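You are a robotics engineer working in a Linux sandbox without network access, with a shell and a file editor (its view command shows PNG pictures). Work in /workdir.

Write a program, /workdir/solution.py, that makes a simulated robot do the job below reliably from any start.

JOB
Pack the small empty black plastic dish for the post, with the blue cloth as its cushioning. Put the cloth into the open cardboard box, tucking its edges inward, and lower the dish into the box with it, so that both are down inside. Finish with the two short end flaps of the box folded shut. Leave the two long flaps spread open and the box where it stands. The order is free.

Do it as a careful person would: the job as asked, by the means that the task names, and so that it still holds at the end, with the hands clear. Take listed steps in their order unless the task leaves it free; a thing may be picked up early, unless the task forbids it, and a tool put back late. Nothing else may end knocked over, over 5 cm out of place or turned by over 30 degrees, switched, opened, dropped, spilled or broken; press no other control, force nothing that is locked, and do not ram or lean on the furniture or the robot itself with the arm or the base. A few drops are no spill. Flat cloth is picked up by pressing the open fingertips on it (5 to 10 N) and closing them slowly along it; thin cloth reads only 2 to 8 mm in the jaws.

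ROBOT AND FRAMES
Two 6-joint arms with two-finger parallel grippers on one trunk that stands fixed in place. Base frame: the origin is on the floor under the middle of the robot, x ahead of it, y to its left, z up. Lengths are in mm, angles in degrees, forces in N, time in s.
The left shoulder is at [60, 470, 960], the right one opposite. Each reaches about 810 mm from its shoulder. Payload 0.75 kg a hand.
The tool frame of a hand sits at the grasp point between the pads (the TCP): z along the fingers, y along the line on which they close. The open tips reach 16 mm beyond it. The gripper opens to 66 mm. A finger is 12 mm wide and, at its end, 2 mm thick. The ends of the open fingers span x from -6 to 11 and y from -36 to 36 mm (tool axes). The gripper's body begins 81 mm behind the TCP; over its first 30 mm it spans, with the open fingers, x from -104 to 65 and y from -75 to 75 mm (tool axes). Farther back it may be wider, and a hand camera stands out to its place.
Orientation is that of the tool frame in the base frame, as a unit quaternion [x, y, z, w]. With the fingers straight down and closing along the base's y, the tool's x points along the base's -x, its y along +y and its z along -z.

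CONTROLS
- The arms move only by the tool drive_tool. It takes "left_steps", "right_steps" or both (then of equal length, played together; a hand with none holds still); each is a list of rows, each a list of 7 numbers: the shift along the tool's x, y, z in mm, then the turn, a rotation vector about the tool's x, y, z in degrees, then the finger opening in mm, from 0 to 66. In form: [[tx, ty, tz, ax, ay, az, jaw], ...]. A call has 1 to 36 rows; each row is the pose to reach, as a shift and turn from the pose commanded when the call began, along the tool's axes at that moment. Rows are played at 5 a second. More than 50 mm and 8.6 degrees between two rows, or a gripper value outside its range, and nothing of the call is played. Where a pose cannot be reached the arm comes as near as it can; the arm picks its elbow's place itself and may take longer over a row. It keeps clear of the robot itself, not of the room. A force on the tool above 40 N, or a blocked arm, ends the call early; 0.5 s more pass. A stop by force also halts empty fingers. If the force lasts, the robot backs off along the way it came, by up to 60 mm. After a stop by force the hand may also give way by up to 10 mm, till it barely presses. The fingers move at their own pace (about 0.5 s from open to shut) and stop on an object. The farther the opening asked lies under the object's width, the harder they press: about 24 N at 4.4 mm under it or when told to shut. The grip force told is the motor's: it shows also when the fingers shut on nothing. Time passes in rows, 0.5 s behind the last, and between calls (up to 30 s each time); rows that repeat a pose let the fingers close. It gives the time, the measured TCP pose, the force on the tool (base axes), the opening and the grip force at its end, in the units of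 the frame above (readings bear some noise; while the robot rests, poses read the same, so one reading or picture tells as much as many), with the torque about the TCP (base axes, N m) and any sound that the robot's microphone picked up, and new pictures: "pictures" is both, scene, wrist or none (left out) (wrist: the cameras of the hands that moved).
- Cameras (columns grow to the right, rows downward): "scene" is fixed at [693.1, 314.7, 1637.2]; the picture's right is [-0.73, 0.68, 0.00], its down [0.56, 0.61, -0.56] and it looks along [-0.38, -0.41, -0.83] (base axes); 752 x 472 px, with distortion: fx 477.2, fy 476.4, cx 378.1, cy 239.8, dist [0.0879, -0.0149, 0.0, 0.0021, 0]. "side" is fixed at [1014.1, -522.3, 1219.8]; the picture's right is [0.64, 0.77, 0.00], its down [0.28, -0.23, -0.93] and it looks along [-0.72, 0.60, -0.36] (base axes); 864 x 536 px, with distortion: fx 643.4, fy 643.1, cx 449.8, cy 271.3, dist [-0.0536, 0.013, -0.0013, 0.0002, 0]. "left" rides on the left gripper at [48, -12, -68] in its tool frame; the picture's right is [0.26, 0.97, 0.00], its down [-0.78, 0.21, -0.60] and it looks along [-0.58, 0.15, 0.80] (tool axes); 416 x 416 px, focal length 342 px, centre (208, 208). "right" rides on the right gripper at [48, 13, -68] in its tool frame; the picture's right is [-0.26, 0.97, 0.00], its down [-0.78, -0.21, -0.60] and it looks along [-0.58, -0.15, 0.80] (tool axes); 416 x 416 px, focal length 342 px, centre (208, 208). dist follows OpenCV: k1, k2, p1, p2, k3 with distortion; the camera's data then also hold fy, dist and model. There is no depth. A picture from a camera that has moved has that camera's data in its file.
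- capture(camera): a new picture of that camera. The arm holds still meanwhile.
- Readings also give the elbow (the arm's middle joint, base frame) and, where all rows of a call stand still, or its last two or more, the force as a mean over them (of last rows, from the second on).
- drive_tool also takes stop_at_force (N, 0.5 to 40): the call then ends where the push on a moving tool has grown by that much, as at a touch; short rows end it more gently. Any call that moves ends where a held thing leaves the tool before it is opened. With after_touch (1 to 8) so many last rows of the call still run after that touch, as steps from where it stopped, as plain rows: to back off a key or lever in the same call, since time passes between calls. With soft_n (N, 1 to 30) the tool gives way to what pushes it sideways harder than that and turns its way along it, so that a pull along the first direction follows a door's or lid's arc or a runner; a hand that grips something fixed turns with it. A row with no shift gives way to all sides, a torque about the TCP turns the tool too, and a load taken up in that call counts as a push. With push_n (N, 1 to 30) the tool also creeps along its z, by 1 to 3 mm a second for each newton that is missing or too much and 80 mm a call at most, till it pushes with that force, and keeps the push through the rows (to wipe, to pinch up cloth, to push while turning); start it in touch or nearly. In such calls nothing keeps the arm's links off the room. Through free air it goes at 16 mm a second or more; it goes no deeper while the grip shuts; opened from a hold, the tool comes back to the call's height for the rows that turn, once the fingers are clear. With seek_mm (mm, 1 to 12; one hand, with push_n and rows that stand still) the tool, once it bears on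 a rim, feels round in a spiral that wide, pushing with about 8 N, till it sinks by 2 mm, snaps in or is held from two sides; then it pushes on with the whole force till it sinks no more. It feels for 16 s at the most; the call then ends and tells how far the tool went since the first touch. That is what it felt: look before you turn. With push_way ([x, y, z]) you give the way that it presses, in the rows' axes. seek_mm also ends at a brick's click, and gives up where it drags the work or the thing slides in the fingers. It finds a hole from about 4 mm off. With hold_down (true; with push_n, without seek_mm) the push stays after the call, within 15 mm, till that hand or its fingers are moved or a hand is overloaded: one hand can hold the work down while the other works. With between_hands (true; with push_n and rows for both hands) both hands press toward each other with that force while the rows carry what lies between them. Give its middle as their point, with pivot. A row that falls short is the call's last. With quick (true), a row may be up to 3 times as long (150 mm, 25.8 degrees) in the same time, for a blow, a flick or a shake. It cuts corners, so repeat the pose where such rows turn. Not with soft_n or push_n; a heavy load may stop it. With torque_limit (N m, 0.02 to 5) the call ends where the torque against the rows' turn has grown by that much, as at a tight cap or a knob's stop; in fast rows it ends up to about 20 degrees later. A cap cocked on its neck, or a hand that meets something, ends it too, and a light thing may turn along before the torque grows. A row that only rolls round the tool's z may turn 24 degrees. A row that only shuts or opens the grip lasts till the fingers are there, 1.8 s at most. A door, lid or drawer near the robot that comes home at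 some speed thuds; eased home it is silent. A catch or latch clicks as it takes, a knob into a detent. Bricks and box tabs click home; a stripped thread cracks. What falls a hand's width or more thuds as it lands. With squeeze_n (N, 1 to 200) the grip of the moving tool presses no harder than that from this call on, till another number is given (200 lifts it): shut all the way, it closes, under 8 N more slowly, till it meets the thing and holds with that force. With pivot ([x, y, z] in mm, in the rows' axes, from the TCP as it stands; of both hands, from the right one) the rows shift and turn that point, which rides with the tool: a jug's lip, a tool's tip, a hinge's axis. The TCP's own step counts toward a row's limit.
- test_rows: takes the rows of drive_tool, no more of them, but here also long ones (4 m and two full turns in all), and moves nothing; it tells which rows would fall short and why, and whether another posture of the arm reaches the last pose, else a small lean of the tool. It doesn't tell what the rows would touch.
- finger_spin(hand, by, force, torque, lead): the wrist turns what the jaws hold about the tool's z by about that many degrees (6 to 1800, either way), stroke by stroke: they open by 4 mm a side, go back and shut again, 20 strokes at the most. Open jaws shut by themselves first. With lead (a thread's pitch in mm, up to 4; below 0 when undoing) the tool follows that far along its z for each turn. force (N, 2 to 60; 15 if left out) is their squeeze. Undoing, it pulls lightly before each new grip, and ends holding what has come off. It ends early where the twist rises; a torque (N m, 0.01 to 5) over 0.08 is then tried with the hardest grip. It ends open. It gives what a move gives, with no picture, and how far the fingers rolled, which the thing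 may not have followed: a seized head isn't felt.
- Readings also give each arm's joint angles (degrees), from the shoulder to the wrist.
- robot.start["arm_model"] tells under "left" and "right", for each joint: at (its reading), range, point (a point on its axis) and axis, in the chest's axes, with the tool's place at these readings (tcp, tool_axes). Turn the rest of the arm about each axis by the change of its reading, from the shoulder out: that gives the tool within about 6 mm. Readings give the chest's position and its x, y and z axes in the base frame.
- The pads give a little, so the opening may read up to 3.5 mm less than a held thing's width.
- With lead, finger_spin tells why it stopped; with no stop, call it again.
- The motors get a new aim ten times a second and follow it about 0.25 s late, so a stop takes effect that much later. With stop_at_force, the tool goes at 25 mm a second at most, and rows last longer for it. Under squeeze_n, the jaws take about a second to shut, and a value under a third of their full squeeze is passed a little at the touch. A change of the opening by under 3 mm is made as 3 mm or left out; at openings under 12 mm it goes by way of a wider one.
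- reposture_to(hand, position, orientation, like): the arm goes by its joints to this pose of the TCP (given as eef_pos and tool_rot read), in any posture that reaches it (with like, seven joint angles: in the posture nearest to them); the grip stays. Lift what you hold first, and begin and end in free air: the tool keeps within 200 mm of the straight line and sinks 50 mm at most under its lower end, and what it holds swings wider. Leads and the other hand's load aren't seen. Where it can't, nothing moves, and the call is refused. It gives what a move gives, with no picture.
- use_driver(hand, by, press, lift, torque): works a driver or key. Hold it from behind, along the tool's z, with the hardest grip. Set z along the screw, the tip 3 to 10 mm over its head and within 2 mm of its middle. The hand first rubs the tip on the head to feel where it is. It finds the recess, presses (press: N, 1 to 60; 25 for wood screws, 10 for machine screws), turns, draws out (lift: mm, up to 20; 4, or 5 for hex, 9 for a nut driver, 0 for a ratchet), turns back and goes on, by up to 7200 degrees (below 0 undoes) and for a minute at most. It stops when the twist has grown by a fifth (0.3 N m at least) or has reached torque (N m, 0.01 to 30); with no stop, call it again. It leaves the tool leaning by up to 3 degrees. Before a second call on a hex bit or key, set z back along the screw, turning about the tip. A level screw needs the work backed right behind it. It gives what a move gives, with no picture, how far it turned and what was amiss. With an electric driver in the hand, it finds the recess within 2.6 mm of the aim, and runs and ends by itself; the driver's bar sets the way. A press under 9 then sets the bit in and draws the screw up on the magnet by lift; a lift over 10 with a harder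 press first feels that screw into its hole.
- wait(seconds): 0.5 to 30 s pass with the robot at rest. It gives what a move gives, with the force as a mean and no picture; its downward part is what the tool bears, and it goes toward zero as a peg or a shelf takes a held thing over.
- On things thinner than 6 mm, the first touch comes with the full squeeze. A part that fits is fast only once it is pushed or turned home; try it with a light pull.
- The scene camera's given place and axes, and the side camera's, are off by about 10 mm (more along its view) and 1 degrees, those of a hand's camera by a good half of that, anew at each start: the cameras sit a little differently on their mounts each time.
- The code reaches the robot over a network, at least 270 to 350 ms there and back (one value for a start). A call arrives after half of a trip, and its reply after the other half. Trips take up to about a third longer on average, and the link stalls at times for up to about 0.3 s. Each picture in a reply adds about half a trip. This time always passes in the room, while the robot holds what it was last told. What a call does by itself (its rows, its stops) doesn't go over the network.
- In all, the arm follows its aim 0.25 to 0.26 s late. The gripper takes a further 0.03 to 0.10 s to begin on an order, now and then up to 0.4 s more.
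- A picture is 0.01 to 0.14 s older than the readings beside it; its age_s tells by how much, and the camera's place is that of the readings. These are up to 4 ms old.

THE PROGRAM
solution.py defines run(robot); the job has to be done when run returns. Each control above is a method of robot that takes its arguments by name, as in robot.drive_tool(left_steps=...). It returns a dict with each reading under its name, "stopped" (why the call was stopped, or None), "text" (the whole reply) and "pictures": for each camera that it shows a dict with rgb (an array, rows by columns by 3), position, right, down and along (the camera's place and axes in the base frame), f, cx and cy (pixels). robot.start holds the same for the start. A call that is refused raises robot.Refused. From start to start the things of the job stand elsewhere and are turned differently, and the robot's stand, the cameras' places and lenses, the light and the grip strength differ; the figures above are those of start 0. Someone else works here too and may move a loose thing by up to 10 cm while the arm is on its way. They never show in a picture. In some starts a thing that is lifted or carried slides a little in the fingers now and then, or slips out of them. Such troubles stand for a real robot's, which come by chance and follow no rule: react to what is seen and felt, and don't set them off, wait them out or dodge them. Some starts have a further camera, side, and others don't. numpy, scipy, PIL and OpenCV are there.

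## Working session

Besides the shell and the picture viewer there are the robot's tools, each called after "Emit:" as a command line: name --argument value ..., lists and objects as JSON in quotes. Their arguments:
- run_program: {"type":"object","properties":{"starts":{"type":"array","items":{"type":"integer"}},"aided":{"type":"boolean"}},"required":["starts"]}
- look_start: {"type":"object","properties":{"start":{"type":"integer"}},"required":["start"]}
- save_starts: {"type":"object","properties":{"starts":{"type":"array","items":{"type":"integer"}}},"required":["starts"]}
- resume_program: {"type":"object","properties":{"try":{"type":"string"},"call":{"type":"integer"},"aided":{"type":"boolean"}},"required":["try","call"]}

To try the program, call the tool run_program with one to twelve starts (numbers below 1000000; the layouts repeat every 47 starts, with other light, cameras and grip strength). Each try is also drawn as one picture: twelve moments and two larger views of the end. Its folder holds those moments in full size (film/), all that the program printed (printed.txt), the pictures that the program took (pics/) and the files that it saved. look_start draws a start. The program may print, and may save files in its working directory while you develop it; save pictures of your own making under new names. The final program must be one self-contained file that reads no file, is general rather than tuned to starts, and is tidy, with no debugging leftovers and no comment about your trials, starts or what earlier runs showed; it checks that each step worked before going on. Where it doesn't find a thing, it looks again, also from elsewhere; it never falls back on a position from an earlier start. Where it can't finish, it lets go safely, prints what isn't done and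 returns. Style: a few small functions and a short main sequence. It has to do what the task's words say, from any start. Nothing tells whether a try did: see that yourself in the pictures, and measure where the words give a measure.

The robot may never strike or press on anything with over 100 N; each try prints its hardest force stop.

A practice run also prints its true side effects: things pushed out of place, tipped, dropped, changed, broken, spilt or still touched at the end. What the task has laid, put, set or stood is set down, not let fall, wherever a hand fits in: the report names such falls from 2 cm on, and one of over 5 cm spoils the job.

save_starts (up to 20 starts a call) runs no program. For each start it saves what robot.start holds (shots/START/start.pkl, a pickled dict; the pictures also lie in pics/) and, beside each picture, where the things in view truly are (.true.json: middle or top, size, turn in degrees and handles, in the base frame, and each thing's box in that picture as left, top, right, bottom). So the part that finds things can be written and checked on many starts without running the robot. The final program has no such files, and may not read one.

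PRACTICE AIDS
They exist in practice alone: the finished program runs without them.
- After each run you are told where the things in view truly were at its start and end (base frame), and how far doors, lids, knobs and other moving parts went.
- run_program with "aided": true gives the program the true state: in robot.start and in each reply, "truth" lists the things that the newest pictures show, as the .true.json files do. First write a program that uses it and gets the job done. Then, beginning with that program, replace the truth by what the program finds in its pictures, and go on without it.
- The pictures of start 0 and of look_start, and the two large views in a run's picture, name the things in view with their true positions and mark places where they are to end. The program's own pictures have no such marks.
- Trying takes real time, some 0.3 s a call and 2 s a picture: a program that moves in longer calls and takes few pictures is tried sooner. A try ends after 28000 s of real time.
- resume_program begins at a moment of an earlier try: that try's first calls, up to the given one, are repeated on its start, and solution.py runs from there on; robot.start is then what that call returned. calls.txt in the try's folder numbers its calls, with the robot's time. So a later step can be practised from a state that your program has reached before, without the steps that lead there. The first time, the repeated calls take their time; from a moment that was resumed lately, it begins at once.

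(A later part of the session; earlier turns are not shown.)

```bash
cd /workdir; cat dev/build.sh; wc -l src/*; cat src/p1* src/p2.py
```

```text
#!/bin/bash
# usage: build.sh [extra files...]
cd /workdir && cat src/p1.py src/p2.py src/p2b.py src/p3.py src/p4.py src/p5.py "$@" > solution.py && python3 -m py_compile solution.py && wc -l solution.py
  149 src/p1.py
  134 src/p2.py
  125 src/p2b.py
  202 src/p3.py
  152 src/p4.py
  281 src/p5.py
 1043 total
"""Pack the cloth and the dish into the cardboard box and fold its short flaps shut.

Lengths are in mm and angles in degrees. A pose is a 4 x 4 matrix.
"""
from contextlib import suppress
from functools import lru_cache, partial
from itertools import product

import cv2
import numpy as np
from numpy.linalg import inv, norm
from scipy.optimize import least_squares
from scipy.spatial import ConvexHull
from scipy.spatial.transform import Rotation

X, Y, Z = np.eye(3)
TABLE = 761.0                                   # height of the work top
TRAVEL = TABLE + 220                            # an empty hand clears everything here
BOX_X, BOX_Y, FLOOR, RIM = 101.0, 55.0, 6.0, 86.0   # inside of the box, from its foot
FLAP, FLAP_OPEN, FLAP_SHUT = 54.5, -30.0, 90.0  # length and angles from upright
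DISH_X, DISH_Y, DISH_Z, TAPER = 61.0, 39.0, 38.0, 10.0
CLOTH = 260.0                                   # its side
SHOULDERS = {"left": np.array([60.0, 470.0, 960.0]), "right": np.array([60.0, -470.0, 960.0])}
UPPER_ARM, FOREARM, HAND = 305.9, 300.0, 199.7
STRETCH = 583.0                                 # farthest from shoulder to wrist
TIP, WIDE = 16.0, 66.0                          # fingertips beyond the TCP, full opening


class Mishap(Exception):
    """Something went wrong that another attempt may put right."""


# Geometry

def shift(x=0.0, y=0.0, z=0.0):
    pose = np.eye(4)
    pose[:3, 3] = x, y, z
    return pose


def turn(axis, angle=1.0):
    pose = np.eye(4)
    pose[:3, :3] = cv2.Rodrigues(np.radians(np.multiply(axis, float(angle))))[0]
    return pose


def turn_vector(pose):
    return Rotation.from_matrix(pose[:3, :3]).as_rotvec(degrees=True)


def turned_in_place(pose, vector):
    return shift(*pose[:3, 3]) @ turn(vector) @ shift(*-pose[:3, 3]) @ pose


def on_table(x, y, yaw=0.0):
    return shift(x, y, TABLE) @ turn(Z, yaw)


def apply(pose, points):
    return np.asarray(points) @ pose[:3, :3].T + pose[:3, 3]


def apart(first, second):
    return norm((first - second)[:3, 3])


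def bearing(vector):
    return np.degrees(np.arctan2(vector[1], vector[0]))


DOWN = turn(Y, 180)                             # fingers straight down


# Shapes, each a list of convex point sets in the thing's own frame

def rectangle(x0, x1, y0, y1, z=0.0):
    return np.array([(x0, y0, z), (x1, y0, z), (x1, y1, z), (x0, y1, z)], float)


def hinge(side):
    """Frame of a flap's hinge (side 0 or 180: short, 90 or 270: long): y along it, x into the box, z up."""
    return turn(Z, side) @ shift(-BOX_Y if side % 180 else -BOX_X, 0, RIM)


def flap_plate(frame, angle, half_width, thickness=0.0):
    return apply(frame @ turn(Y, angle - 90), rectangle(0, FLAP, -half_width, half_width, thickness))


def box_plates(flaps):
    """Long flaps, short flaps at their angles (None leaves one out), walls and floor."""
    floor = rectangle(-BOX_X, BOX_X, -BOX_Y, BOX_Y, FLOOR)
    top = floor + (RIM - FLOOR) * Z
    longs = [flap_plate(hinge(side) @ shift(z=3), -80, BOX_X + 2) for side in (90, 270)]
    shorts = [flap_plate(hinge(end), angle, BOX_Y - 1) for end, angle in flaps.items() if angle is not None]
    walls = [(floor[i - 1], floor[i], top[i], top[i - 1]) for i in range(4)]
    return np.array(longs + shorts + walls + [floor])


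def rounded(half_x, half_y, radius, z):
    angles = np.radians([quarter + a for quarter in (0, 90, 180, 270) for a in (1, 23, 45, 67, 89)])
    arc = np.c_[np.cos(angles), np.sin(angles)]
    return np.c_[np.sign(arc) * (half_x - radius, half_y - radius) + radius * arc, np.full(len(arc), z)]


OPENING = [rectangle(-BOX_X, BOX_X, -BOX_Y, BOX_Y, RIM)]
DISH_SHAPE = [np.r_[rounded(DISH_X, DISH_Y, 16, DISH_Z), rounded(DISH_X - 8, DISH_Y - 8, 10, 0)]]
DISH_FLOOR = [rounded(DISH_X - 14, DISH_Y - 14, 8, 0)]      # glossy, so not always dark


def hand_shape(jaw):
    """Fingers, gripper body, both hand cameras and wrist, each between two rectangles."""
    parts = []
    for side in (1, -1):
        inner = side * jaw / 2
        root = rectangle(-18, 29, inner, inner + side * 24, -45)
        parts += [(rectangle(-4, 8, inner, inner + side * 3, TIP), root), (root, root - 34 * Z)]
    for outline, front, back in (((-22, 27, -75, 75), -79, -100), ((30, 66, -30, 30), -60, -100),
                                 ((-112, -25, -27, 27), -90, -135), ((-35, 35, -35, 35), -98, -222)):
        parts.append((rectangle(*outline, front), rectangle(*outline, back)))
    return [np.concatenate(part) for part in parts]


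def finger_outline(margin):
    """Points round the open fingertips as the hand's camera sees them, a margin outside their edges."""
    edges = (((8.5, 35, TIP), (15, 42, -9), X), ((7, 33, TIP), (0.5, 33, TIP), 0.7 * (Z - Y)),
             ((-1.2, 33, TIP), (-5.5, 33, -9), -0.7 * (X + Y)))
    points = np.concatenate([along(*np.array(ends), 3) + margin * outward for *ends, outward in edges])
    return np.r_[points, points * (1, -1, 1)]


def along(start, end, spacing):
    return np.linspace(start, end, int(norm(end - start) / spacing) + 2)


def dotted(plates):
    """Points all over some rectangular plates."""
    return np.concatenate([along(p, p + d - a, 8) for a, b, _, d in plates for p in along(a, b, 8)])


@lru_cache(maxsize=None)
def hand_planes(jaw):
    return np.array([ConvexHull(part).equations for part in hand_shape(jaw)]), np.concatenate(hand_shape(jaw))


def room(pose, jaw, obstacles):
    """How far the hand keeps from the obstacle points and from the table; negative in a collision."""
    planes, corners = hand_planes(jaw)
    gaps = planes[..., :3] @ apply(inv(pose), obstacles).T + planes[..., 3:]
    return min(gaps.max(axis=1).min(), apply(pose, corners[corners[:, 2] < 0])[:, 2].min() - TABLE)


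# Seeing

CELL = 3.0
GRID = np.stack(np.broadcast_arrays(np.arange(90, 1000, CELL)[:, None], np.arange(-750, 750, CELL), TABLE), -1)
REACH = np.min([norm((GRID - shoulder)[..., :2], axis=2) for shoulder in SHOULDERS.values()], axis=0)
WORKSPACE = (REACH < 830) & (GRID[..., 0] > 230)            # within reach and ahead of the trunk
MOUNT_SHIFTS = 1.25 * np.array(list(product(range(-15, 16), repeat=3)))


class View:
    """One picture, and what it shows of the table."""

    def __init__(self, picture):
        self.pose = shift(*picture["position"])
        axes = np.transpose([picture["right"], picture["down"], picture["along"]])
        self.pose[:3, :3] = Rotation.from_matrix(axes).as_matrix()
        self.focal = np.array([picture["f"], picture.get("fy", picture["f"])])
        self.centre = np.array([picture["cx"], picture["cy"]]) - 0.5
        self.lens = picture.get("dist", np.zeros(5))
        logs = np.log(cv2.GaussianBlur(picture["rgb"].astype(np.float32), (0, 0), 1) + 10)
        self.light, self.warmth = logs.mean(axis=2), logs[..., 0] - logs[..., 2]
        self.free = np.ones(self.light.shape, np.uint8)

    def mask_robot(self, shape):
        """Leave out the robot, and balance the colours on its black parts."""
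        robot = self.silhouette(shape) > 0
        self.free = 1 - cv2.dilate(np.uint8(robot), np.ones((31, 31)))
        grey = robot & (self.light <= np.median(self.light[robot])) if robot.any() else self.free > 0
        self.warmth -= np.median(self.warmth[grey])

    def project(self, points, pose=None):
        """Pixels of these points; those behind the camera land far outside the picture."""
        local = apply(inv(self.pose if pose is None else pose), points)
        x, y = np.moveaxis(local[..., :2] / np.maximum(local[..., 2:], 1), -1, 0)
        k1, k2, p1, p2 = self.lens[:4]
        r2 = np.minimum(x * x + y * y, 1.5)
        gain = 1 + k1 * r2 + k2 * r2 * r2
        bent = np.stack([x * gain + 2 * p1 * x * y + p2 * (r2 + 2 * x * x),
                         y * gain + 2 * p2 * x * y + p1 * (r2 + 2 * y * y)], -1)
        return np.where(local[..., 2:] > 1, np.clip(bent * self.focal + self.centre, -9999, 9999), -9999)

    def silhouette(self, shape):
        outlines = [self.project(part) for part in shape]
        return filled(self.light.shape, [pixels for pixels in outlines if (pixels > -9999).all()])

    def hide(self, shape):
        self.free = self.free * (1 - self.silhouette(shape))

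    def sample(self, image, points):
        pixels = self.project(points).astype(np.float32)
        return cv2.remap(image.astype(np.float32), pixels, None, cv2.INTER_LINEAR)

    def from_above(self, image):
        """The image thrown on the table's cells, as far as the camera sees them steeply enough."""
        eye = self.pose[:3, 3]
        return self.sample(image, GRID) * (norm((GRID - eye)[..., :2], axis=2) < 2.5 * (eye[2] - TABLE))

    def card(self):
        return np.clip((self.warmth - 0.25) / 0.2, 0, 1)

    def blue(self):
        return np.clip((-self.warmth - 0.15) / 0.2, 0, 1)

    def neutral(self):
        return np.abs(self.warmth) < 0.18

    def dark(self):
        bright = np.percentile(self.light, 80)
        return np.clip((bright - 0.2 - self.light) / 0.7, 0, 1) * np.clip(1.5 - np.abs(self.warmth) / 0.15, 0, 1)


def filled(size, outlines):
    mask = np.zeros(size, np.uint8)
    for outline in outlines:
        cv2.fillConvexPoly(mask, cv2.convexHull(np.int32(np.round(outline * 8))), 1, shift=3)
    return mask


def stencil(view, shape, hollow, pose):
    """The shape less its hollow, as the camera throws it on the table, and a ring around it."""
    eye = view.pose[:3, 3]

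    def thrown(part):
        rays = apply(pose, part) - eye
        return (eye + rays * (TABLE - eye[2]) / rays[:, 2:] - pose[:3, 3])[:, 1::-1] / CELL

    half = int(min(np.abs(thrown(np.concatenate(shape))).max(), 200)) + 8
    body, hole = (filled((2 * half + 1,) * 2, [thrown(part) + half for part in parts]) for parts in (shape, hollow))
    ring = cv2.dilate(body, cv2.getStructuringElement(cv2.MORPH_ELLIPSE, (13, 13))) - body
    return body * (1 - hole), ring


def agreement(colour, seen, masks):
    """For each place: how clearly the colour fills the first mask and not the second (up to 1)."""
    stats = []
    for mask in masks:
        weight, total, squares = (cv2.filter2D(seen * colour ** power, -1, np.float32(mask) / max(mask.sum(), 1),
                                               borderType=cv2.BORDER_CONSTANT) for power in range(3))
        weight = np.maximum(weight, 1e-3)
        stats.append((weight, total / weight, np.maximum(squares / weight - (total / weight) ** 2, 0)))
    (seen_in, mean_in, spread_in), (seen_out, mean_out, spread_out) = stats
    step = (mean_in - mean_out) / 2
    coverage = np.minimum(seen_in, seen_out)
    return step / np.sqrt(step ** 2 + (spread_in + spread_out) / 2 + 0.03) * np.minimum(coverage * 3, coverage ** 0.15)


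def match(view, colour, shape, hollow, allowed, yaw=None):
    """Best score and pose for a shape of this colour; allowed weighs the cells of the table."""
    top, seen = view.from_above(colour), view.from_above(view.free)
    eye, points = view.pose[:3, 3], np.concatenate(shape)
    scale = (eye[2] - TABLE) / (eye[2] - TABLE - 0.7 * points[:, 2].max())
    lump = cv2.GaussianBlur(top * seen, (0, 0), norm(points[:, :2], axis=1).max() / CELL / 2) * allowed
    spot, score = GRID[np.unravel_index(lump.argmax(), lump.shape)][:2], 0.0
    for turns in (range(0, 180, 20), range(0, 180, 12), range(-6, 7, 3)) if yaw is None else [[0]] * 4:
        found = []
        for angle in np.add(turns, yaw or 0):
            scores = allowed * agreement(top, seen, stencil(view, shape, hollow, on_table(*spot, angle)))
            found.append((scores.max(), angle, *GRID[np.unravel_index(scores.argmax(), scores.shape)][:2]))
        score, yaw, *place = max(found)
        spot = spot + (place - spot) / scale
    return score, on_table(*spot, yaw)


def largest_blob(mask, thinnest):
    solid = cv2.morphologyEx(np.uint8(mask), cv2.MORPH_OPEN, np.ones((thinnest, thinnest)))
    _, labels, stats, _ = cv2.connectedComponentsWithStats(solid)
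    return (labels == np.r_[0, stats[1:, cv2.CC_STAT_AREA]].argmax()) & (solid > 0)


def blue_patch(view):
    """The cells of the table that the cloth covers."""
    return largest_blob((view.from_above(view.blue() * view.free) > 0.5) & (REACH < 980), 7)
```

View /workdir/dev/beds.png

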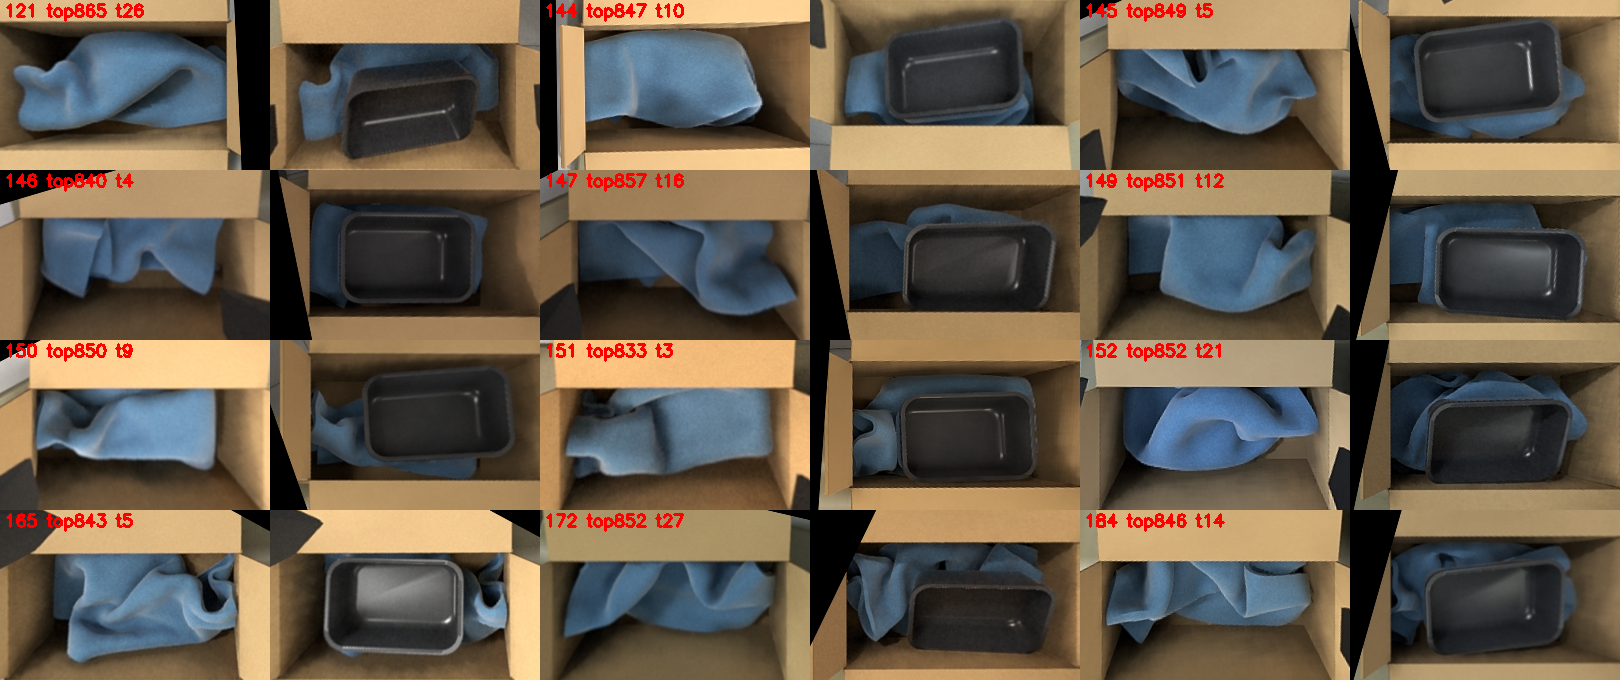

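```bash
cd /workdir; cat src/p2b.py src/p3.py
```

```text
def finger_contrast(view, hand):
    """For each shift of the camera on its mount: how clearly the dark fingers show where they then should."""
    outside, inside = (view.sample(view.light, apply(hand, finger_outline(margin) - MOUNT_SHIFTS[:, None]))
                       for margin in (0.8, -0.8))
    return np.clip(outside - inside, -0.2, 0.6).mean(axis=1)


def edge_strength(view, pixels, normals, offsets):
    """Change of brightness and colour across an edge, at offsets (pixels) along its normals."""
    def read(image, distances):
        spots = np.float32(pixels[:, None] + distances[:, None] * normals[:, None])
        return cv2.remap(np.float32(image), spots, None, cv2.INTER_LINEAR)

    steps = [read(image, offsets + 1) - read(image, offsets - 1) for image in (view.light, 2 * view.warmth)]
    return norm(steps, axis=0) * (read(cv2.erode(view.free, np.ones((5, 5)), borderValue=0), offsets) > 0.99)


def edge_points(view, edges, plates, pose, camera):
    """Points on the edges that no plate hides, with their pixels and their normals in the picture."""
    runs = [along(a, b, 4) for a, b in edges]
    points = np.concatenate([(run[1:] + run[:-1]) / 2 for run in runs])
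    pixels = view.project(apply(pose, points), camera)
    ahead = view.project(apply(pose, np.concatenate([run[1:] for run in runs])), camera) - pixels
    normals = ahead[:, ::-1] * (1, -1) / np.maximum(norm(ahead, axis=1, keepdims=True), 1e-6)
    seen = cv2.remap(view.free, np.float32(pixels[None]), None, cv2.INTER_NEAREST)[0] > 0
    rays = apply(inv(pose), camera[:3, 3]) - points
    for a, b, _, d in plates:
        to_plate = inv(np.array([b - a, d - a, np.cross(b - a, d - a)]))
        start, way = (points - a) @ to_plate, rays @ to_plate
        share = -start[:, 2] / (way[:, 2] + 1e-12)
        hit = (np.abs(start[:, :2] + share[:, None] * way[:, :2] - 0.5) < 0.51).all(axis=1)
        seen &= ~(hit & (share * norm(rays, axis=1) > 4))
    return points[seen], pixels[seen], normals[seen]


def corrected(pose, error):
    """The hand's true pose, given its read pose and the error of the reading (height and two tilts)."""
    return shift(z=error[0]) @ turned_in_place(pose, [*error[1:], 0])


def fit_edges(view, edges, plates, pose, hand, error, doubt):
    """Fit a thing on the table, and the error of the hand's reading, to the edges in a wrist picture.

    Returns the share of the edges that the picture confirms, the pose, the error and the camera's pose.
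    """
    mount = inv(corrected(hand, error)) @ view.pose
    guess = np.r_[pose[:2, 3], bearing(pose[:, 0]), error]

    def misses(trial):
        placed = view.project(apply(on_table(*trial[:3]), points), corrected(hand, trial[3:]) @ mount)
        return np.r_[((placed - targets) * normals).sum(axis=1), 4 * (trial[3:] - error) / doubt]

    for radius in (16, 12, 8, 6, 4, 3):
        camera = corrected(hand, guess[3:]) @ mount
        points, pixels, normals = edge_points(view, edges, plates, on_table(*guess[:3]), camera)
        if len(points) < 30:
            return 0.0, pose, error, view.pose
        offsets = np.arange(-radius, radius + 0.1, 0.5)
        strength = edge_strength(view, pixels, normals, offsets)
        best = (strength * np.exp(-0.5 * (offsets / radius) ** 2)).argmax(axis=1)
        clear = strength.max(axis=1) > 0.05
        points, targets, normals = points[clear], (pixels + offsets[best, None] * normals)[clear], normals[clear]
        scale = max(radius / 4, 0.8) ** 2
        weights = scale / (scale + misses(guess) ** 2) if radius < 16 else np.ones(len(points) + 3)
        weights[-3:] = 1
        guess = least_squares(lambda trial: np.sqrt(weights) * misses(trial), guess, method="trf").x
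    share = np.sum(np.abs(misses(guess)[:-3]) < 2) / len(clear)
    return share, on_table(*guess[:3]), guess[3:], corrected(hand, guess[3:]) @ mount


def sides(corners):
    return list(zip(corners, np.roll(corners, -1, axis=0)))


def box_edges(plates):
    return [edge for flap in plates[:-5] for edge in sides(flap)] + [wall[1:3] for wall in plates[-5:-1]]


def dish_edges(view, pose):
    outline = cv2.convexHull(np.float32(view.project(apply(pose, DISH_SHAPE[0]))), returnPoints=False)
    return sides(DISH_SHAPE[0][outline.ravel()])


def flap_angle(view, box, end, expected):
    """The angle at which a short flap shows as an even area with clear free edges."""
    def clarity(edges):
        _, pixels, normals = edge_points(view, edges, box_plates({}), box, view.pose)
        if len(pixels) < 6:
            return 0.0
        strength = edge_strength(view, pixels, normals, np.array([-0.7, 0.7])).mean(axis=1)
        return np.mean(strength / (strength + 0.15))

    def support(angle):
        flap = flap_plate(hinge(end), angle, BOX_Y - 1, thickness=2.5)
        face = apply(box, dotted([0.75 * flap + 0.25 * flap.mean(axis=0)]))[None]
        light = view.sample(view.light, face)[view.sample(view.free, face) > 0.99]
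        if len(light) < 8:
            return 0.0
        likelihood = 1.3 if abs(angle - expected) < 20 else 1.0
        return likelihood * (clarity(sides(flap)[1:2]) + clarity(sides(flap)[0:3:2])) / (1 + light.std() / 0.05)

    return max(range(-82, 93, 2), key=support)


def found_in_box(view, box, colour, least):
    """The middle (x, y) of a patch of this colour in the box, or None if it fills less than the least share."""
    x, y = np.meshgrid(np.arange(-110, 111, 2), np.arange(-60, 61, 2))
    points = apply(box, np.dstack(np.broadcast_arrays(x, y, RIM - 10)))
    opening = view.sample(view.silhouette(apply(box, OPENING)) * view.free, points) > 0.5
    patch = largest_blob(opening & (view.sample(colour, points) > 0.5), 5)
    return (x[patch].mean(), y[patch].mean()) if patch.sum() > least * opening.sum() else None


def overhang(view, box):
    """A frame on the rim (x inward) amid the longest stretch that the cloth hangs over, or None."""
    longest, middle = 2, None
    for side, half in zip((0, 90, 180, 270), (BOX_Y, BOX_X) * 2):
        line = along(-8 * X - half * Y, -8 * X + half * Y, 4)[1:-1]
        covered = line[view.sample(view.blue() * view.free, apply(box @ hinge(side), line)[None])[0] > 0.5, 1]
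        if len(covered) > longest:
            longest = len(covered)
            middle = box @ hinge(side) @ shift(y=np.clip(covered[longest // 2], 35 - half, half - 35))
    return middle


# Moving

class Arm:
    """One arm. Its callers speak of true poses; it allows for reading errors and joint friction."""

    def __init__(self, robot, side, readings):
        self.robot, self.side, self.readings = robot, side, readings
        self.shoulder, self.sign = SHOULDERS[side], np.sign(SHOULDERS[side][1])
        self.error, self.jaw, self.picked_at = np.zeros(3), WIDE, None
        self.lead = np.array([0, 1.0, -0.3, 0, 0, 0])
        self.mount_evidence = -(norm(MOUNT_SHIFTS, axis=1) / 80) ** 2
        self.resync()

    def reading(self, name):
        return self.readings[f"{self.side}_{name}"]

    def read_pose(self):
        pose = shift(*self.reading("eef_pos"))
        pose[:3, :3] = Rotation.from_quat(self.reading("tool_rot")).as_matrix()
        return pose

    def resync(self):
        """Take the readings as the place aimed at, and infer the command that holds the arm there."""
        self.aim = self.joints(self.read_pose())
        self.command = self.pose_at(self.aim + self.lead)

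    def pose(self):
        return corrected(self.pose_at(self.aim), self.error)

    def mount_shift(self, view):
        """How far the hand's camera sits off its told place, judged by the fingers in its pictures so far."""
        hand = self.read_pose()
        if self.reading("opening") > WIDE - 1:
            self.mount_evidence += finger_contrast(view, hand)
        return shift(*hand[:3, :3] @ MOUNT_SHIFTS[self.mount_evidence.argmax()])

    def distance(self, point):
        return norm((point - self.shoulder)[:2])

    def wrist(self, pose):
        """The way from the shoulder to the wrist."""
        return apply(pose, -HAND * Z) - self.shoulder

    def joints(self, pose):
        """Waist, rise of the upper arm, bend of the elbow and the three wrist angles."""
        wrist = self.wrist(pose)
        span = min(norm(wrist), UPPER_ARM + FOREARM - 1)
        bend = np.arccos((span ** 2 - UPPER_ARM ** 2 - FOREARM ** 2) / (2 * UPPER_ARM * FOREARM))
        rise = np.arcsin(wrist[2] / norm(wrist)) + np.arcsin(FOREARM * np.sin(bend) / span)
        arm = [bearing(wrist), *np.degrees([rise, bend])]
        rest = turn(Y, arm[1] - arm[2]) @ turn(Z, -arm[0]) @ pose @ turn(Y, -90)
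        return np.r_[arm, np.degrees([np.arctan2(rest[1, 0], -rest[2, 0]), np.arccos(rest[0, 0]),
                                      np.arctan2(rest[0, 1], rest[0, 2])])]

    def pose_at(self, joints):
        waist, rise, bend, twist, pitch, roll = joints
        elbow = shift(*self.shoulder) @ turn(Z, waist) @ turn(Y, -rise) @ shift(UPPER_ARM)
        wrist = elbow @ turn(Y, bend) @ shift(FOREARM) @ turn(X, twist) @ turn(Y, pitch)
        return wrist @ turn(X, roll) @ shift(HAND) @ turn(Y, 90)

    def strain(self, pose):
        """By how much this pose passes each of the arm's limits, roughly in mm."""
        wrist = self.wrist(pose)
        excess = max(norm(wrist) - STRETCH, 0)
        _, rise, _, twist, pitch, roll = self.joints(shift(*-excess * wrist / norm(wrist)) @ pose)
        angles = 13 - rise, abs(twist) - 100, pitch - 120, 22 - pitch, abs(roll) - 145
        return np.r_[excess, 4 * np.maximum(angles, 0)]

    def eased(self, pose):
        """This pose with the fingers leaning outward just as far as the arm needs to reach it."""
        outward = turn(Z, bearing(pose[:3, 3] - self.shoulder))[:3, :3]
        span, back = ((vector @ outward)[::2] for vector in (pose[:3, 3] - self.shoulder, -HAND * pose[:3, 2]))
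        cosine = ((STRETCH + 4) ** 2 - span @ span - HAND ** 2) / (2 * norm(span) * norm(back))
        lean = np.degrees(np.arccos(np.clip(cosine, -1, 1))) + bearing(span) - bearing(back) % 360
        return turned_in_place(pose, -max(lean, 0) * outward[:, 1])

    def facing(self, point, lean=0.0):
        """The hand at a point, leaning outward from the shoulder, its camera looking outward too."""
        return shift(*point) @ turn(Z, bearing(point - self.shoulder)) @ turn(Y, -lean) @ DOWN

    def shape(self):
        hand = self.read_pose()
        cube = 45 * np.array(list(product((-1, 1), repeat=3)))
        chain = [self.shoulder - 100 * Z, self.shoulder, self.reading("elbow"), apply(hand, -HAND * Z)]
        links = [np.r_[cube + a, cube + b] for a, b in zip(chain, chain[1:])]
        return [apply(hand, part) for part in hand_shape(self.reading("opening"))] + links

    def drive(self, rows, **options):
        """Play rows; False if the robot stopped them early."""
        self.readings.update(self.robot.drive_tool(**{self.side + "_steps": rows}, **options))
        if self.readings["stopped"] or options:
            self.resync()
        if self.readings["stopped"]:
            self.command = self.read_pose()
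        return not self.readings["stopped"]

    def follow(self, poses, jaw=None):
        """Go through closely spaced poses while the opening changes evenly to jaw."""
        jaws = np.linspace(self.jaw, self.jaw if jaw is None else jaw, len(poses) + 1)[1:]
        way, last = [], self.command
        for pose, self.jaw in zip(poses, jaws):
            joints = self.joints(corrected(self.eased(pose), -self.error))
            slack = (-0.1, 0.25, -0.9, 0, 0, 0), (0.1, 0.0049 * self.distance(pose[:3, 3]), 0.2, 0, 0, 0)
            self.lead, self.aim = np.clip(self.lead + 6 * (joints - self.aim), *slack), joints
            way += [(step, self.jaw) for step in between(last, self.pose_at(joints + self.lead), 49, 8.5)]
            last = way[-1][0]
        for first in range(0, len(way), 36):
            steps = [(inv(self.command) @ pose, opening) for pose, opening in way[first:first + 36]]
            self.command = self.command @ steps[-1][0]
            if not self.drive([[*step[:3, 3], *turn_vector(step), opening] for step, opening in steps]):
                raise Mishap(self.readings["stopped"])
        miss = inv(self.read_pose()) @ self.pose_at(self.aim)
        if norm(miss[:3, 3]) > 30 or norm(turn_vector(miss)) > 10:
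            self.resync()
            raise Mishap(f"the {self.side} hand did not arrive")

    def move(self, *poses, jaw=None, step=30):
        """Go straight from pose to pose."""
        poses = [self.pose(), *poses]
        self.follow([p for a, b in zip(poses, poses[1:]) for p in between(a, b, step, step / 5 + 1)], jaw)

    def travel(self, goal, height=TRAVEL, jaw=None):
        """Go through free air, with one more go after a stop: a stretched arm feels its own friction."""
        try:
            self.cross(goal, height, jaw)
        except Mishap:
            self.cross(goal, height, jaw)

    def cross(self, goal, height, jaw):
        """Rise to a safe height, cross over with the wrist turning the way its joints allow, and descend."""
        start = self.pose()
        ends = [self.eased(shift(z=max(0, height - pose[2, 3])) @ pose) for pose in (start, goal)]
        first, last = (self.joints(pose) for pose in ends)
        count = int(max(apart(*ends) / 40, norm((last - first)[[0, 3, 4, 5]]) / 7.5)) + 2
        crossing = [self.pose_at(joints) for joints in np.linspace(first, last, count)]
        for pose, point in zip(crossing, np.linspace(ends[0][:3, 3], ends[1][:3, 3], count)):
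            pose[:3, 3] = point
        self.follow(between(start, ends[0], 35, 7) + crossing[1:] + between(ends[1], goal, 35, 7), jaw)
        self.command = self.pose_at(self.joints(self.read_pose()) + self.lead)

    def reposture(self):
        """Go back by the joints to the posture that the arm started in."""
        position, orientation, like = (self.robot.start[f"{self.side}_{name}"] for name in ("eef_pos", "tool_rot", "joint angles"))
        with suppress(self.robot.Refused):
            self.readings.update(self.robot.reposture_to(hand=self.side, position=position, orientation=orientation, like=like))
        self.resync()

    def grip(self, jaw):
        self.jaw = jaw
        self.drive([[0, 0, 0, 0, 0, 0, jaw]] * 2)

    def press(self, force, jaws):
        """Press straight down for one row per opening."""
        self.jaw = jaws[-1]
        way = self.command[:3, :3].T @ -Z
        self.drive([[0, 0, 0, 0, 0, 0, jaw] for jaw in jaws], push_n=force, push_way=way.tolist())

    def holds(self):
        return self.jaw == 0 and self.reading("opening") > 0.8

    def confirm_hold(self, name):
        if not self.holds():
            raise Mishap(f"the {name} is not in the fingers")

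    def release(self, jaw):
        """Open a little and draw the fingers out."""
        self.picked_at = None
        self.grip(max(jaw, self.jaw))
        drawn = self.pose() @ shift(z=-40)
        self.move(drawn, shift(z=60) @ drawn, step=15)


def between(start, end, step, swing):
    """Poses on the straight way to end, at most step mm and swing degrees apart."""
    offset, vector = end[:3, 3] - start[:3, 3], turn_vector(end @ inv(start))
    count = int(max(norm(offset) / step, norm(vector) / swing)) + 1
    return [shift(*offset * share) @ turned_in_place(start, vector * share) for share in np.arange(1, count + 1) / count]


# Planning

def plan(ways, freedoms, spare=0):
    """The best of several ways to do a step, as (arm, poses).

    A way is (arm, function). The function takes some numbers, each best at zero and about 1 for a
    tolerable deviation, and gives named stations: (pose, opening, obstacle points). The arm rather
    keeps a spare length of its stretch unused.
    """
    def faults(numbers, arm, way):
        stations = way(*numbers).values()
        cramped = [12 - room(*station) for station in stations]
        strained = np.concatenate([arm.strain(pose) for pose, _, _ in stations])
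        stretched = [norm(arm.wrist(pose)) + spare - STRETCH for pose, _, _ in stations]
        return np.r_[numbers, np.maximum(cramped, 0) / 3, strained / 3, np.maximum(stretched, 0) / 12]

    results = []
    for arm, way in sorted(ways, key=lambda option: norm(faults(np.zeros(freedoms), *option)))[:12]:
        fit = least_squares(faults, np.zeros(freedoms), args=(arm, way), ftol=0.01, max_nfev=25)
        results.append((fit.cost, arm, {name: station[0] for name, station in way(*fit.x).items()}))
    return min(results, key=lambda result: result[0])[1:]
```

```bash
cd /workdir; cat src/p4.py src/p5.py
```

```text
# Finding the things

class Bench:
    """The two arms, and where the things were last seen."""

    SIGHT = {"box": (RIM, 330), "dish": (DISH_Z, 260), "cloth": (0, 460)}   # height and distance of a look

    def __init__(self, robot):
        readings = dict(robot.start)
        self.robot, self.arms = robot, [Arm(robot, side, readings) for side in SHOULDERS]
        self.flaps = {0: FLAP_OPEN, 180: FLAP_OPEN}
        self.places, self.first_places, self.trust = {}, {}, np.ones(REACH.shape)

    def view(self, arm=None):
        """A new picture from this arm's hand, or from the scene camera."""
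        camera = arm.side if arm else "scene"
        view = View(self.robot.capture(camera=camera)["pictures"][camera])
        if arm:
            view.pose = arm.mount_shift(view) @ view.pose
        view.mask_robot([part for each in self.arms for part in each.shape()])
        if arm:
            view.pose = corrected(arm.read_pose(), arm.error) @ inv(arm.read_pose()) @ view.pose
        return view

    def obstacles(self, without=None):
        flaps = {end: angle for end, angle in self.flaps.items() if end != without}
        return apply(self.places["box"], dotted(box_plates(flaps)))

    def out_from_under(self, points, margin):
        """The shortest shift that leaves a margin between these points and the box's flaps, seen from above."""
        box, exits = self.places["box"], []
        for (axis, size), sign in product(enumerate((BOX_X + FLAP, BOX_Y + FLAP)), (1, -1)):
            way = sign * box[:3, axis]
            exits.append(way * max(size + margin - np.min((points - box[:3, 3]) @ way), 0))
        return shift(*min(exits, key=norm))

    def homeward(self):
        """A short shift that takes the box back toward its first place, if it has clearly been nudged."""
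        offset = (self.first_places["box"] - self.places["box"])[:3, 3]
        return shift(*offset * np.clip(norm(offset) - 10, 0, 20) / max(norm(offset), 1))

    def nearest_arm(self, *names):
        for name in names:
            if name not in self.places:
                self.search(name)
        return min(self.arms, key=lambda arm: max(arm.distance(self.places[name][:3, 3]) for name in names))

    def park(self, arm):
        rest = arm.facing(arm.shoulder + (220, -60 * arm.sign, 130))
        if apart(arm.pose(), rest) > 30:
            arm.travel(rest, jaw=WIDE)

    def clear_hands(self):
        """Put back what a hand still carries, let go, and take both hands out of the way."""
        for arm in self.arms:
            try:
                if arm.holds() and arm.picked_at is not None:
                    arm.travel(arm.picked_at)
                if arm.pose()[2, 3] < TRAVEL - 40:
                    arm.release(30)
                self.park(arm)
            except (Mishap, self.robot.Refused):
                arm.reposture()

    def spot(self, view, name, within=None, yaw=None):
        """A score (0.7 is a clear find) and the thing's pose in this picture. With within, near its last place."""
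        if name != "box":
            view.hide(apply(self.places["box"], box_plates(self.flaps)))
        if name == "cloth":
            cells = GRID[blue_patch(view)]
            return 5 * len(cells) * (CELL / CLOTH) ** 2, shift(*cells.sum(axis=0) / max(len(cells), 1))
        allowed = WORKSPACE * self.trust
        if within:
            distance = norm(GRID - self.places[name][:3, 3], axis=2) / within
            allowed = (distance < 1) * (1 - 0.08 * distance)
        if name == "box":
            score, pose = match(view, view.card(), box_plates(self.flaps), OPENING, allowed, yaw)
        else:
            score, pose = match(view, view.dark(), DISH_SHAPE, DISH_FLOOR, allowed, yaw)
        if pose[:, 0] @ self.first_places.get(name, pose)[:, 0] < 0:
            pose = pose @ turn(Z, 180)
        return score, pose

    def look_at(self, arm, point, distance, line=None):
        """Point the hand's camera at a place, from the shoulder's side or along a line, and take a picture."""
        swing = 0 if line is None else (bearing(point - arm.shoulder) - bearing(line) + 90) % 180 - 90
        stand_off = turn(Z, swing) @ shift(0.44 * distance - 48, -0.07 * distance * arm.sign, 68 - 0.89 * distance)
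        for lean in range(0, 46, 2):
            pose = arm.facing(point, lean) @ stand_off
            pose[2, 3] = max(pose[2, 3], TRAVEL - 30)
            if not arm.strain(pose).any():
                break
        self.park(next(other for other in self.arms if other is not arm))
        arm.travel(pose, TRAVEL - 30, WIDE)
        return self.view(arm)

    def search(self, name):
        """Find a thing anywhere: in the scene picture, else by looking over the table with both hands."""
        def views():
            yield self.view()
            for arm in self.arms:
                self.park(arm)
            yield self.view()
            for angle, arm in product((30, 55, 5, -20), self.arms):
                point = apply(on_table(*arm.shoulder[:2], -angle * arm.sign), 540 * X)
                yield self.look_at(arm, point, 500)

        best = 0.5
        for view in views():
            score, pose = self.spot(view, name)
            if score > best:
                best, self.places[name] = score, pose
            if best > 0.65:
                break
        if best == 0.5:
            raise Mishap(f"the {name} was not found")

    def inspect(self, arm, name, along_it=0, line=None):
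        """Measure a thing's pose from close by with this arm's camera, and return the picture."""
        height, distance = self.SIGHT[name]
        for attempt in range(5):
            expected = self.places[name]
            around = norm(GRID - expected[:3, 3], axis=2) < 70
            self.trust[around] = 0.75           # a place that stays unconfirmed counts less in later searches
            view = self.look_at(arm, apply(expected, (along_it, 0, height)), distance + 15 * attempt, line)
            steady = name == "box" and name in self.first_places and attempt < 2
            score, pose = self.spot(view, name, within=180, yaw=bearing(expected[:, 0]) if steady else None)
            if score < 0.55:
                self.search(name)
                continue
            self.places[name] = pose
            if apart(pose, expected) < 60 and (name == "cloth" or self.refine(arm, view, name, 0.75 - attempt / 16)):
                self.trust[around] = 1
                return view
        raise Mishap(f"the {name} could not be measured")

    def refine(self, arm, view, name, least):
        """Fit the thing's edges from several first guesses; True if at least this share of them shows."""
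        pose, plates = self.places[name], box_plates(self.flaps)
        if name == "box":
            edges, doubt, spread = box_edges(plates), (6, 3, 3), 25
        else:
            edges, plates, doubt, spread = dish_edges(view, pose), [], (2, 0.5, 0.5), 10
        first, *others = (fit_edges(view, edges, plates, pose @ shift(*spread * way), arm.read_pose(), arm.error, doubt)
                          for way in (0 * X, X, -X, Y, -Y))
        share, *fitted = max([first] + [fit for fit in others if fit[0] > first[0] + 0.08], key=lambda fit: fit[0])
        if share > least:
            self.places[name], arm.error, view.pose = fitted
            self.first_places.setdefault(name, self.places[name])
        return share > least


# The cloth

INSET = 25.0                                    # of the pinch from the cloth's edge
LAYING = (-50, 245), (15, 210), (50, 150), (75, 95), (75, 72)    # along the box and above its foot


def cloth_holds(view):
    """For each edge of the cloth: a frame just inside its middle (x outward), and how low it hangs from there."""
    patch = blue_patch(view)
    corners = cv2.boxPoints(cv2.minAreaRect(np.float32(GRID[patch][:, :2])))
    solid = GRID[cv2.erode(np.uint8(patch | (view.from_above(view.free) < 1)), np.ones((9, 9))) > 0][:, :2]
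    crumpled = max(1 - cv2.contourArea(corners) / CLOTH ** 2, 0)
    for a, b in sides(corners):
        outward = (a + b) / 2 - corners.mean(axis=0)
        wanted = (a + b) / 2 - INSET * outward / norm(outward)
        point = solid[norm(solid - wanted, axis=1).argmin()]
        yield on_table(*point, bearing(outward)), norm(corners - point, axis=1).max() + crumpled * CLOTH / 2


def cloth_ways(bench, arm, holds):
    """Pinch the cloth at an edge and lay it out along the box: that makes the flattest bed."""
    obstacles = bench.obstacles()

    def way(hold, hang, flip, end, y, skew, lean, pitch, tilt):
        pinch = hold @ shift(0, 15 * y, 3) @ turn(Z, flip + 15 * skew) @ turn(Y, 25 * lean) @ DOWN @ shift(z=-TIP)
        lane, hand = bench.places["box"] @ turn(Z, end), turn([15 * tilt, 15 * pitch, 0]) @ turn(Z, flip) @ DOWN
        return {"pinch": (pinch, WIDE, obstacles), "laid": (lane @ shift(75, 0, 72) @ hand, 44, obstacles),
                "high": (arm.eased(lane @ shift(0, 0, RIM + hang + 35) @ hand), 0, obstacles)}

    return [(arm, partial(way, *hold, flip, end)) for hold, flip, end in product(holds, (0, 180), (0, 180))]


def lay_cloth(bench):
    arm = bench.nearest_arm("box", "cloth")
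    bench.inspect(arm, "box")
    _, poses = plan(cloth_ways(bench, arm, list(cloth_holds(bench.inspect(arm, "cloth")))), 5)
    pinch, laid = poses["pinch"], poses["laid"]
    arm.travel(shift(z=70) @ pinch)
    arm.move(shift(z=8) @ pinch)
    arm.press(7, [WIDE] * 10 + list(np.linspace(62, 0, 16)) + [0, 0])
    arm.grip(0)
    arm.confirm_hold("cloth")
    arm.picked_at = shift(z=20) @ pinch
    lane = bench.places["box"] @ turn(Z, 0 if apply(inv(bench.places["box"]), laid[:3, 3])[0] > 0 else 180)

    def at(x, y, z):
        return shift(*apply(lane, (x, y, z)) - laid[:3, 3]) @ laid

    high = poses["high"][2, 3] - TABLE
    arm.move(bench.out_from_under(pinch[:3, 3], 110) @ shift(z=80) @ pinch)
    arm.travel(at(0, 0, high), TABLE + high + 25)
    arm.confirm_hold("cloth")
    arm.move(*(at(0, y, high - 80) for y in (0, 60, -60, 0)), step=25)
    arm.move(at(-78, 0, high - RIM - 30), step=25)
    arm.move(*(at(x, 0, min(z, high - RIM - 55)) for x, z in LAYING), step=20)
    arm.release(44)


def tuck_ways(bench, arm, rim):
    """Pinch the cloth where it crosses the rim, and draw it down the wall to the middle of the box."""
    obstacles, middle = bench.obstacles(), apply(inv(rim), bench.places["box"][:3, 3])[:2]
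    path = {"above": (3, 0, 80), "pinch": (3, 0, 8), "inside": (22, 0, 8), "down": (22, 0, -50), "middle": (*middle, -50)}

    def way(flip, skew, pitch, tilt):
        hand = turn([12 * tilt, 12 * pitch, 0]) @ turn(Z, flip + 15 * skew) @ DOWN @ shift(z=-TIP)
        return {name: (arm.eased(rim @ shift(*point) @ hand), WIDE if name in ("above", "pinch") else 0, obstacles)
                for name, point in path.items()}

    return [(arm, partial(way, flip)) for flip in (0, 180)]


def tuck_cloth(bench, arm, rim):
    _, poses = plan(tuck_ways(bench, arm, rim), 3)
    arm.travel(poses["above"])
    arm.move(poses["pinch"], step=12)
    arm.grip(0)
    arm.move(poses["inside"], poses["down"], poses["middle"], step=12)
    arm.release(44)


def pack_cloth(bench):
    """Lay the cloth into the box, and tuck in whatever hangs over the rim."""
    arm = bench.nearest_arm("box")
    for _ in range(6):
        view, box = bench.inspect(arm, "box"), bench.places["box"]
        rim = overhang(view, box)
        if rim is not None:
            tuck_cloth(bench, arm, rim)
        elif found_in_box(view, box, view.blue(), 0.1) is None:
            lay_cloth(bench)
        else:
            return
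    raise Mishap("the cloth is not all in the box")


# The dish

def dish_ways(bench, arms):
    """Pinch one of the dish's walls so that the same hand can also set it down in the box."""
    box, dish, obstacles = bench.places["box"], bench.places["dish"], bench.obstacles()

    def way(arm, wall, flip, yaw, lean, tilt, x, y, pitch, roll, skew):
        rim = turn(Z, wall) @ shift((DISH_Y if wall % 180 else DISH_X) - 3.5, 0, DISH_Z - 5)
        hand = turn(X, 15 * lean) @ DOWN @ turn(Z, flip)
        pinch = dish @ rim @ turn(Y, TAPER + 8 * tilt) @ hand
        seat = box @ shift(5 * x, 4 * y, FLOOR + 18) @ turn([7 * roll, 7 * pitch, 4 * skew]) @ turn(Z, yaw)
        seated = seat @ rim @ turn(Y, TAPER) @ hand
        return {"above": (arm.eased(pinch @ shift(z=-55)), 44, obstacles), "pinch": (pinch, 44, obstacles),
                "over": (arm.eased(shift(z=45) @ seated), 4, obstacles), "seated": (seated, 14, obstacles)}

    return [(choice[0], partial(way, *choice)) for choice in product(arms, (0, 90, 180, 270), (90, -90), (0, 180))]


def hover_over_dish(bench):
    """Bring a hand over the dish, which may be moved meanwhile. Returns the arm, its pinch and its seat."""
    before = None
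    for _ in range(4):
        bench.search("dish")
        arm, _ = plan(dish_ways(bench, bench.arms), 7)
        bench.inspect(arm, "box")
        bench.inspect(arm, "dish")
        _, poses = plan(dish_ways(bench, [arm]), 7)
        arm.travel(poses["above"], TRAVEL - 30)
        expected = bench.places["dish"]
        score, seen = bench.spot(bench.view(arm), "dish", within=100, yaw=bearing(expected[:, 0]))
        if score > 0.4 and apart(seen, expected) < 25:
            bench.places["dish"] = seen
            return arm, shift(*(seen - expected)[:3, 3]) @ poses["pinch"], poses["seated"]
        if before is not None and apart(before, expected) < 10:
            return arm, poses["pinch"], poses["seated"]
        before = expected
        bench.clear_hands()
    raise Mishap("the dish does not stay in its place")


def lower_dish(bench):
    arm, pinch, seated = hover_over_dish(bench)
    arm.move(pinch @ shift(z=-35), pinch, jaw=44, step=15)
    arm.grip(0)
    arm.confirm_hold("dish")
    arm.picked_at = pinch
    aside = bench.out_from_under(apply(bench.places["dish"], DISH_SHAPE[0]), 20)
    arm.move(shift(z=20) @ pinch, aside @ shift(z=35) @ pinch, step=15)
    arm.travel(shift(z=125) @ seated, TRAVEL - 30)
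    arm.confirm_hold("dish")
    arm.move(seated, step=12)
    arm.release(14)


def reach_in(bench, arm, path, force=None):
    """Take the shut fingertips along a path in the box (x, y, depth under the rim), and perhaps press at its end."""
    box, obstacles, (x, y, depth) = bench.places["box"], bench.obstacles(), path[-1]
    path = [(*path[0][:2], -70), *path, (x, y, depth + 18 * bool(force)), (x, y, -70)]

    def way(skew, pitch, tilt):
        yaw = bearing(box[:3, 3] - arm.shoulder) + 30 * skew
        hand = turn([12 * tilt, 12 * pitch, 0]) @ turn(Z, yaw) @ DOWN @ shift(z=-TIP)
        points = apply(box, np.multiply(path, (1, 1, -1)) + RIM * Z)
        return {index: (arm.eased(shift(*point) @ hand), 0, obstacles) for index, point in enumerate(points)}

    above, *inside, _, clear = plan([(arm, way)], 3)[1].values()
    arm.travel(above, TRAVEL - 30, jaw=0)
    arm.move(*inside, step=10)
    if force:
        arm.press(force, [0] * 12)
    arm.travel(clear, clear[2, 3])


def dish_in_box(bench, arm):
    view = bench.inspect(arm, "box")
    return found_in_box(view, bench.places["box"], view.neutral(), 0.15)


def bed_dish(bench, arm):
    """Nudge the dish to where both flaps will cover it, and press it into the cloth."""
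    for may_nudge in (True, False):
        place = dish_in_box(bench, arm)
        if place is None:
            raise Mishap("the dish is not in the box")
        x, y = place
        if abs(x) < 12 or not may_nudge:
            return reach_in(bench, arm, [(x, y, 32)], force=10)
        side = -np.sign(x)
        reach_in(bench, arm, [(x + 32 * side, y, 28), (45 * side, y, 28), (35 * side, y, 12)])


def pack_dish(bench):
    arm = bench.nearest_arm("box")
    if dish_in_box(bench, arm) is None:
        lower_dish(bench)
        bed_dish(bench, arm)


# The flaps

def on_flap(frame, angle, radius, side, hand):
    """The fingertips at a radius along the flap, pointing at its hinge; side is toward its outer face."""
    return frame @ turn(Y, angle) @ shift(-side, 0, radius) @ hand @ shift(z=-TIP)


def flap_ways(bench, arms, end):
    """Pinch the flap and turn it well past upright, since a mere push would slide the light box; then press it."""
    frame, obstacles, angle = bench.places["box"] @ hinge(end), bench.obstacles(without=end), bench.flaps[end]

    def way(arm, flip, lean, first, last, y):
        at, hand = frame @ shift(y=12 * y), turn(X, 15 * lean) @ DOWN @ turn(Z, flip)
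        start, stop = min(angle + 30, 0) + 12 * first, 42 + 5 * last
        side = 0.68 * FLAP * np.sin(np.radians(start - angle))
        return {"above": (arm.eased(on_flap(at, start, 70, side, hand)), WIDE, obstacles),
                "astride": (on_flap(at, start, 16, side, hand), WIDE, obstacles),
                "pinched": (on_flap(at, start, 16, 0, hand), 0, obstacles),
                "halfway": (on_flap(at, (start + stop) / 2, 16, 0, hand), 0, obstacles),
                "turned": (on_flap(at, stop, 16, 0, hand), 0, obstacles),
                "drawn": (arm.eased(on_flap(at, stop, 75, 6, hand)), 20, obstacles),
                "pressed": (at @ shift(34, 0, 1) @ turn(Y, 12 * first) @ hand @ shift(z=-TIP), 0, obstacles)}

    return [(choice[0], partial(way, *choice)) for choice in product(arms, (90, -90))]


def measure_flap(bench, arm, end):
    """Look across the box, for from behind a half-folded flap can look like a shut one."""
    view = bench.inspect(arm, "box", along_it=hinge(end)[0, 3] * 0.7, line=bench.places["box"][:3, 1])
    bench.flaps[end] = flap_angle(view, bench.places["box"], end, bench.flaps[end])
    return bench.flaps[end]


def fold_flap(bench, end):
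    """Fold a short flap, unless it is shut already; True if it then is."""
    arm, _ = plan(flap_ways(bench, bench.arms, end), 4, spare=18)
    if measure_flap(bench, arm, end) > FLAP_SHUT - 8:
        return True
    _, poses = plan(flap_ways(bench, [arm], end), 4, spare=18)
    if bench.flaps[end] < 35:
        arm.travel(poses["above"])
        arm.move(poses["astride"], step=15)
        arm.move(poses["pinched"], jaw=0, step=2)
        arm.confirm_hold("flap")
        back = bench.homeward()
        poses = {name: back @ pose for name, pose in poses.items()}
        arm.move(poses["halfway"], poses["turned"], step=20)
        arm.grip(20)
        arm.move(poses["drawn"], step=15)
    axes = (bench.places["box"] @ hinge(end))[:3, :3]
    over, *down, up = (shift(*axes @ (u, 0, w)) @ poses["pressed"] for u, w in ((-14, 74), (-14, 29), (-4, 15), (0, 2), (0, 70)))
    arm.travel(over, over[2, 3] if bench.flaps[end] < 35 else TRAVEL, jaw=0)
    arm.move(*down, step=10)
    arm.press(6, [0] * 10)
    arm.travel(up, up[2, 3])
    bench.flaps[end] = FLAP_SHUT
    return measure_flap(bench, arm, end) > FLAP_SHUT - 8


def fold_flaps(bench):
    if not all([fold_flap(bench, end) for end in bench.flaps]):
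        raise Mishap("a short flap is not shut")


# The job

def persist(bench, step):
    """Try a step a few times over; True once it has worked."""
    for _ in range(5):
        try:
            step(bench)
            return True
        except (Mishap, bench.robot.Refused) as trouble:
            print(f"Trouble: {trouble}")
            bench.clear_hands()
    return False


def run(robot):
    bench = Bench(robot)
    to_do = [("putting the cloth into the box", pack_cloth), ("lowering the dish into the box", pack_dish),
             ("folding the short flaps shut", fold_flaps)]
    while to_do and persist(bench, to_do[0][1]):
        del to_do[0]
    bench.clear_hands()
    print("Not done: " + ", ".join(name for name, _ in to_do) if to_do else "Packed.")
```

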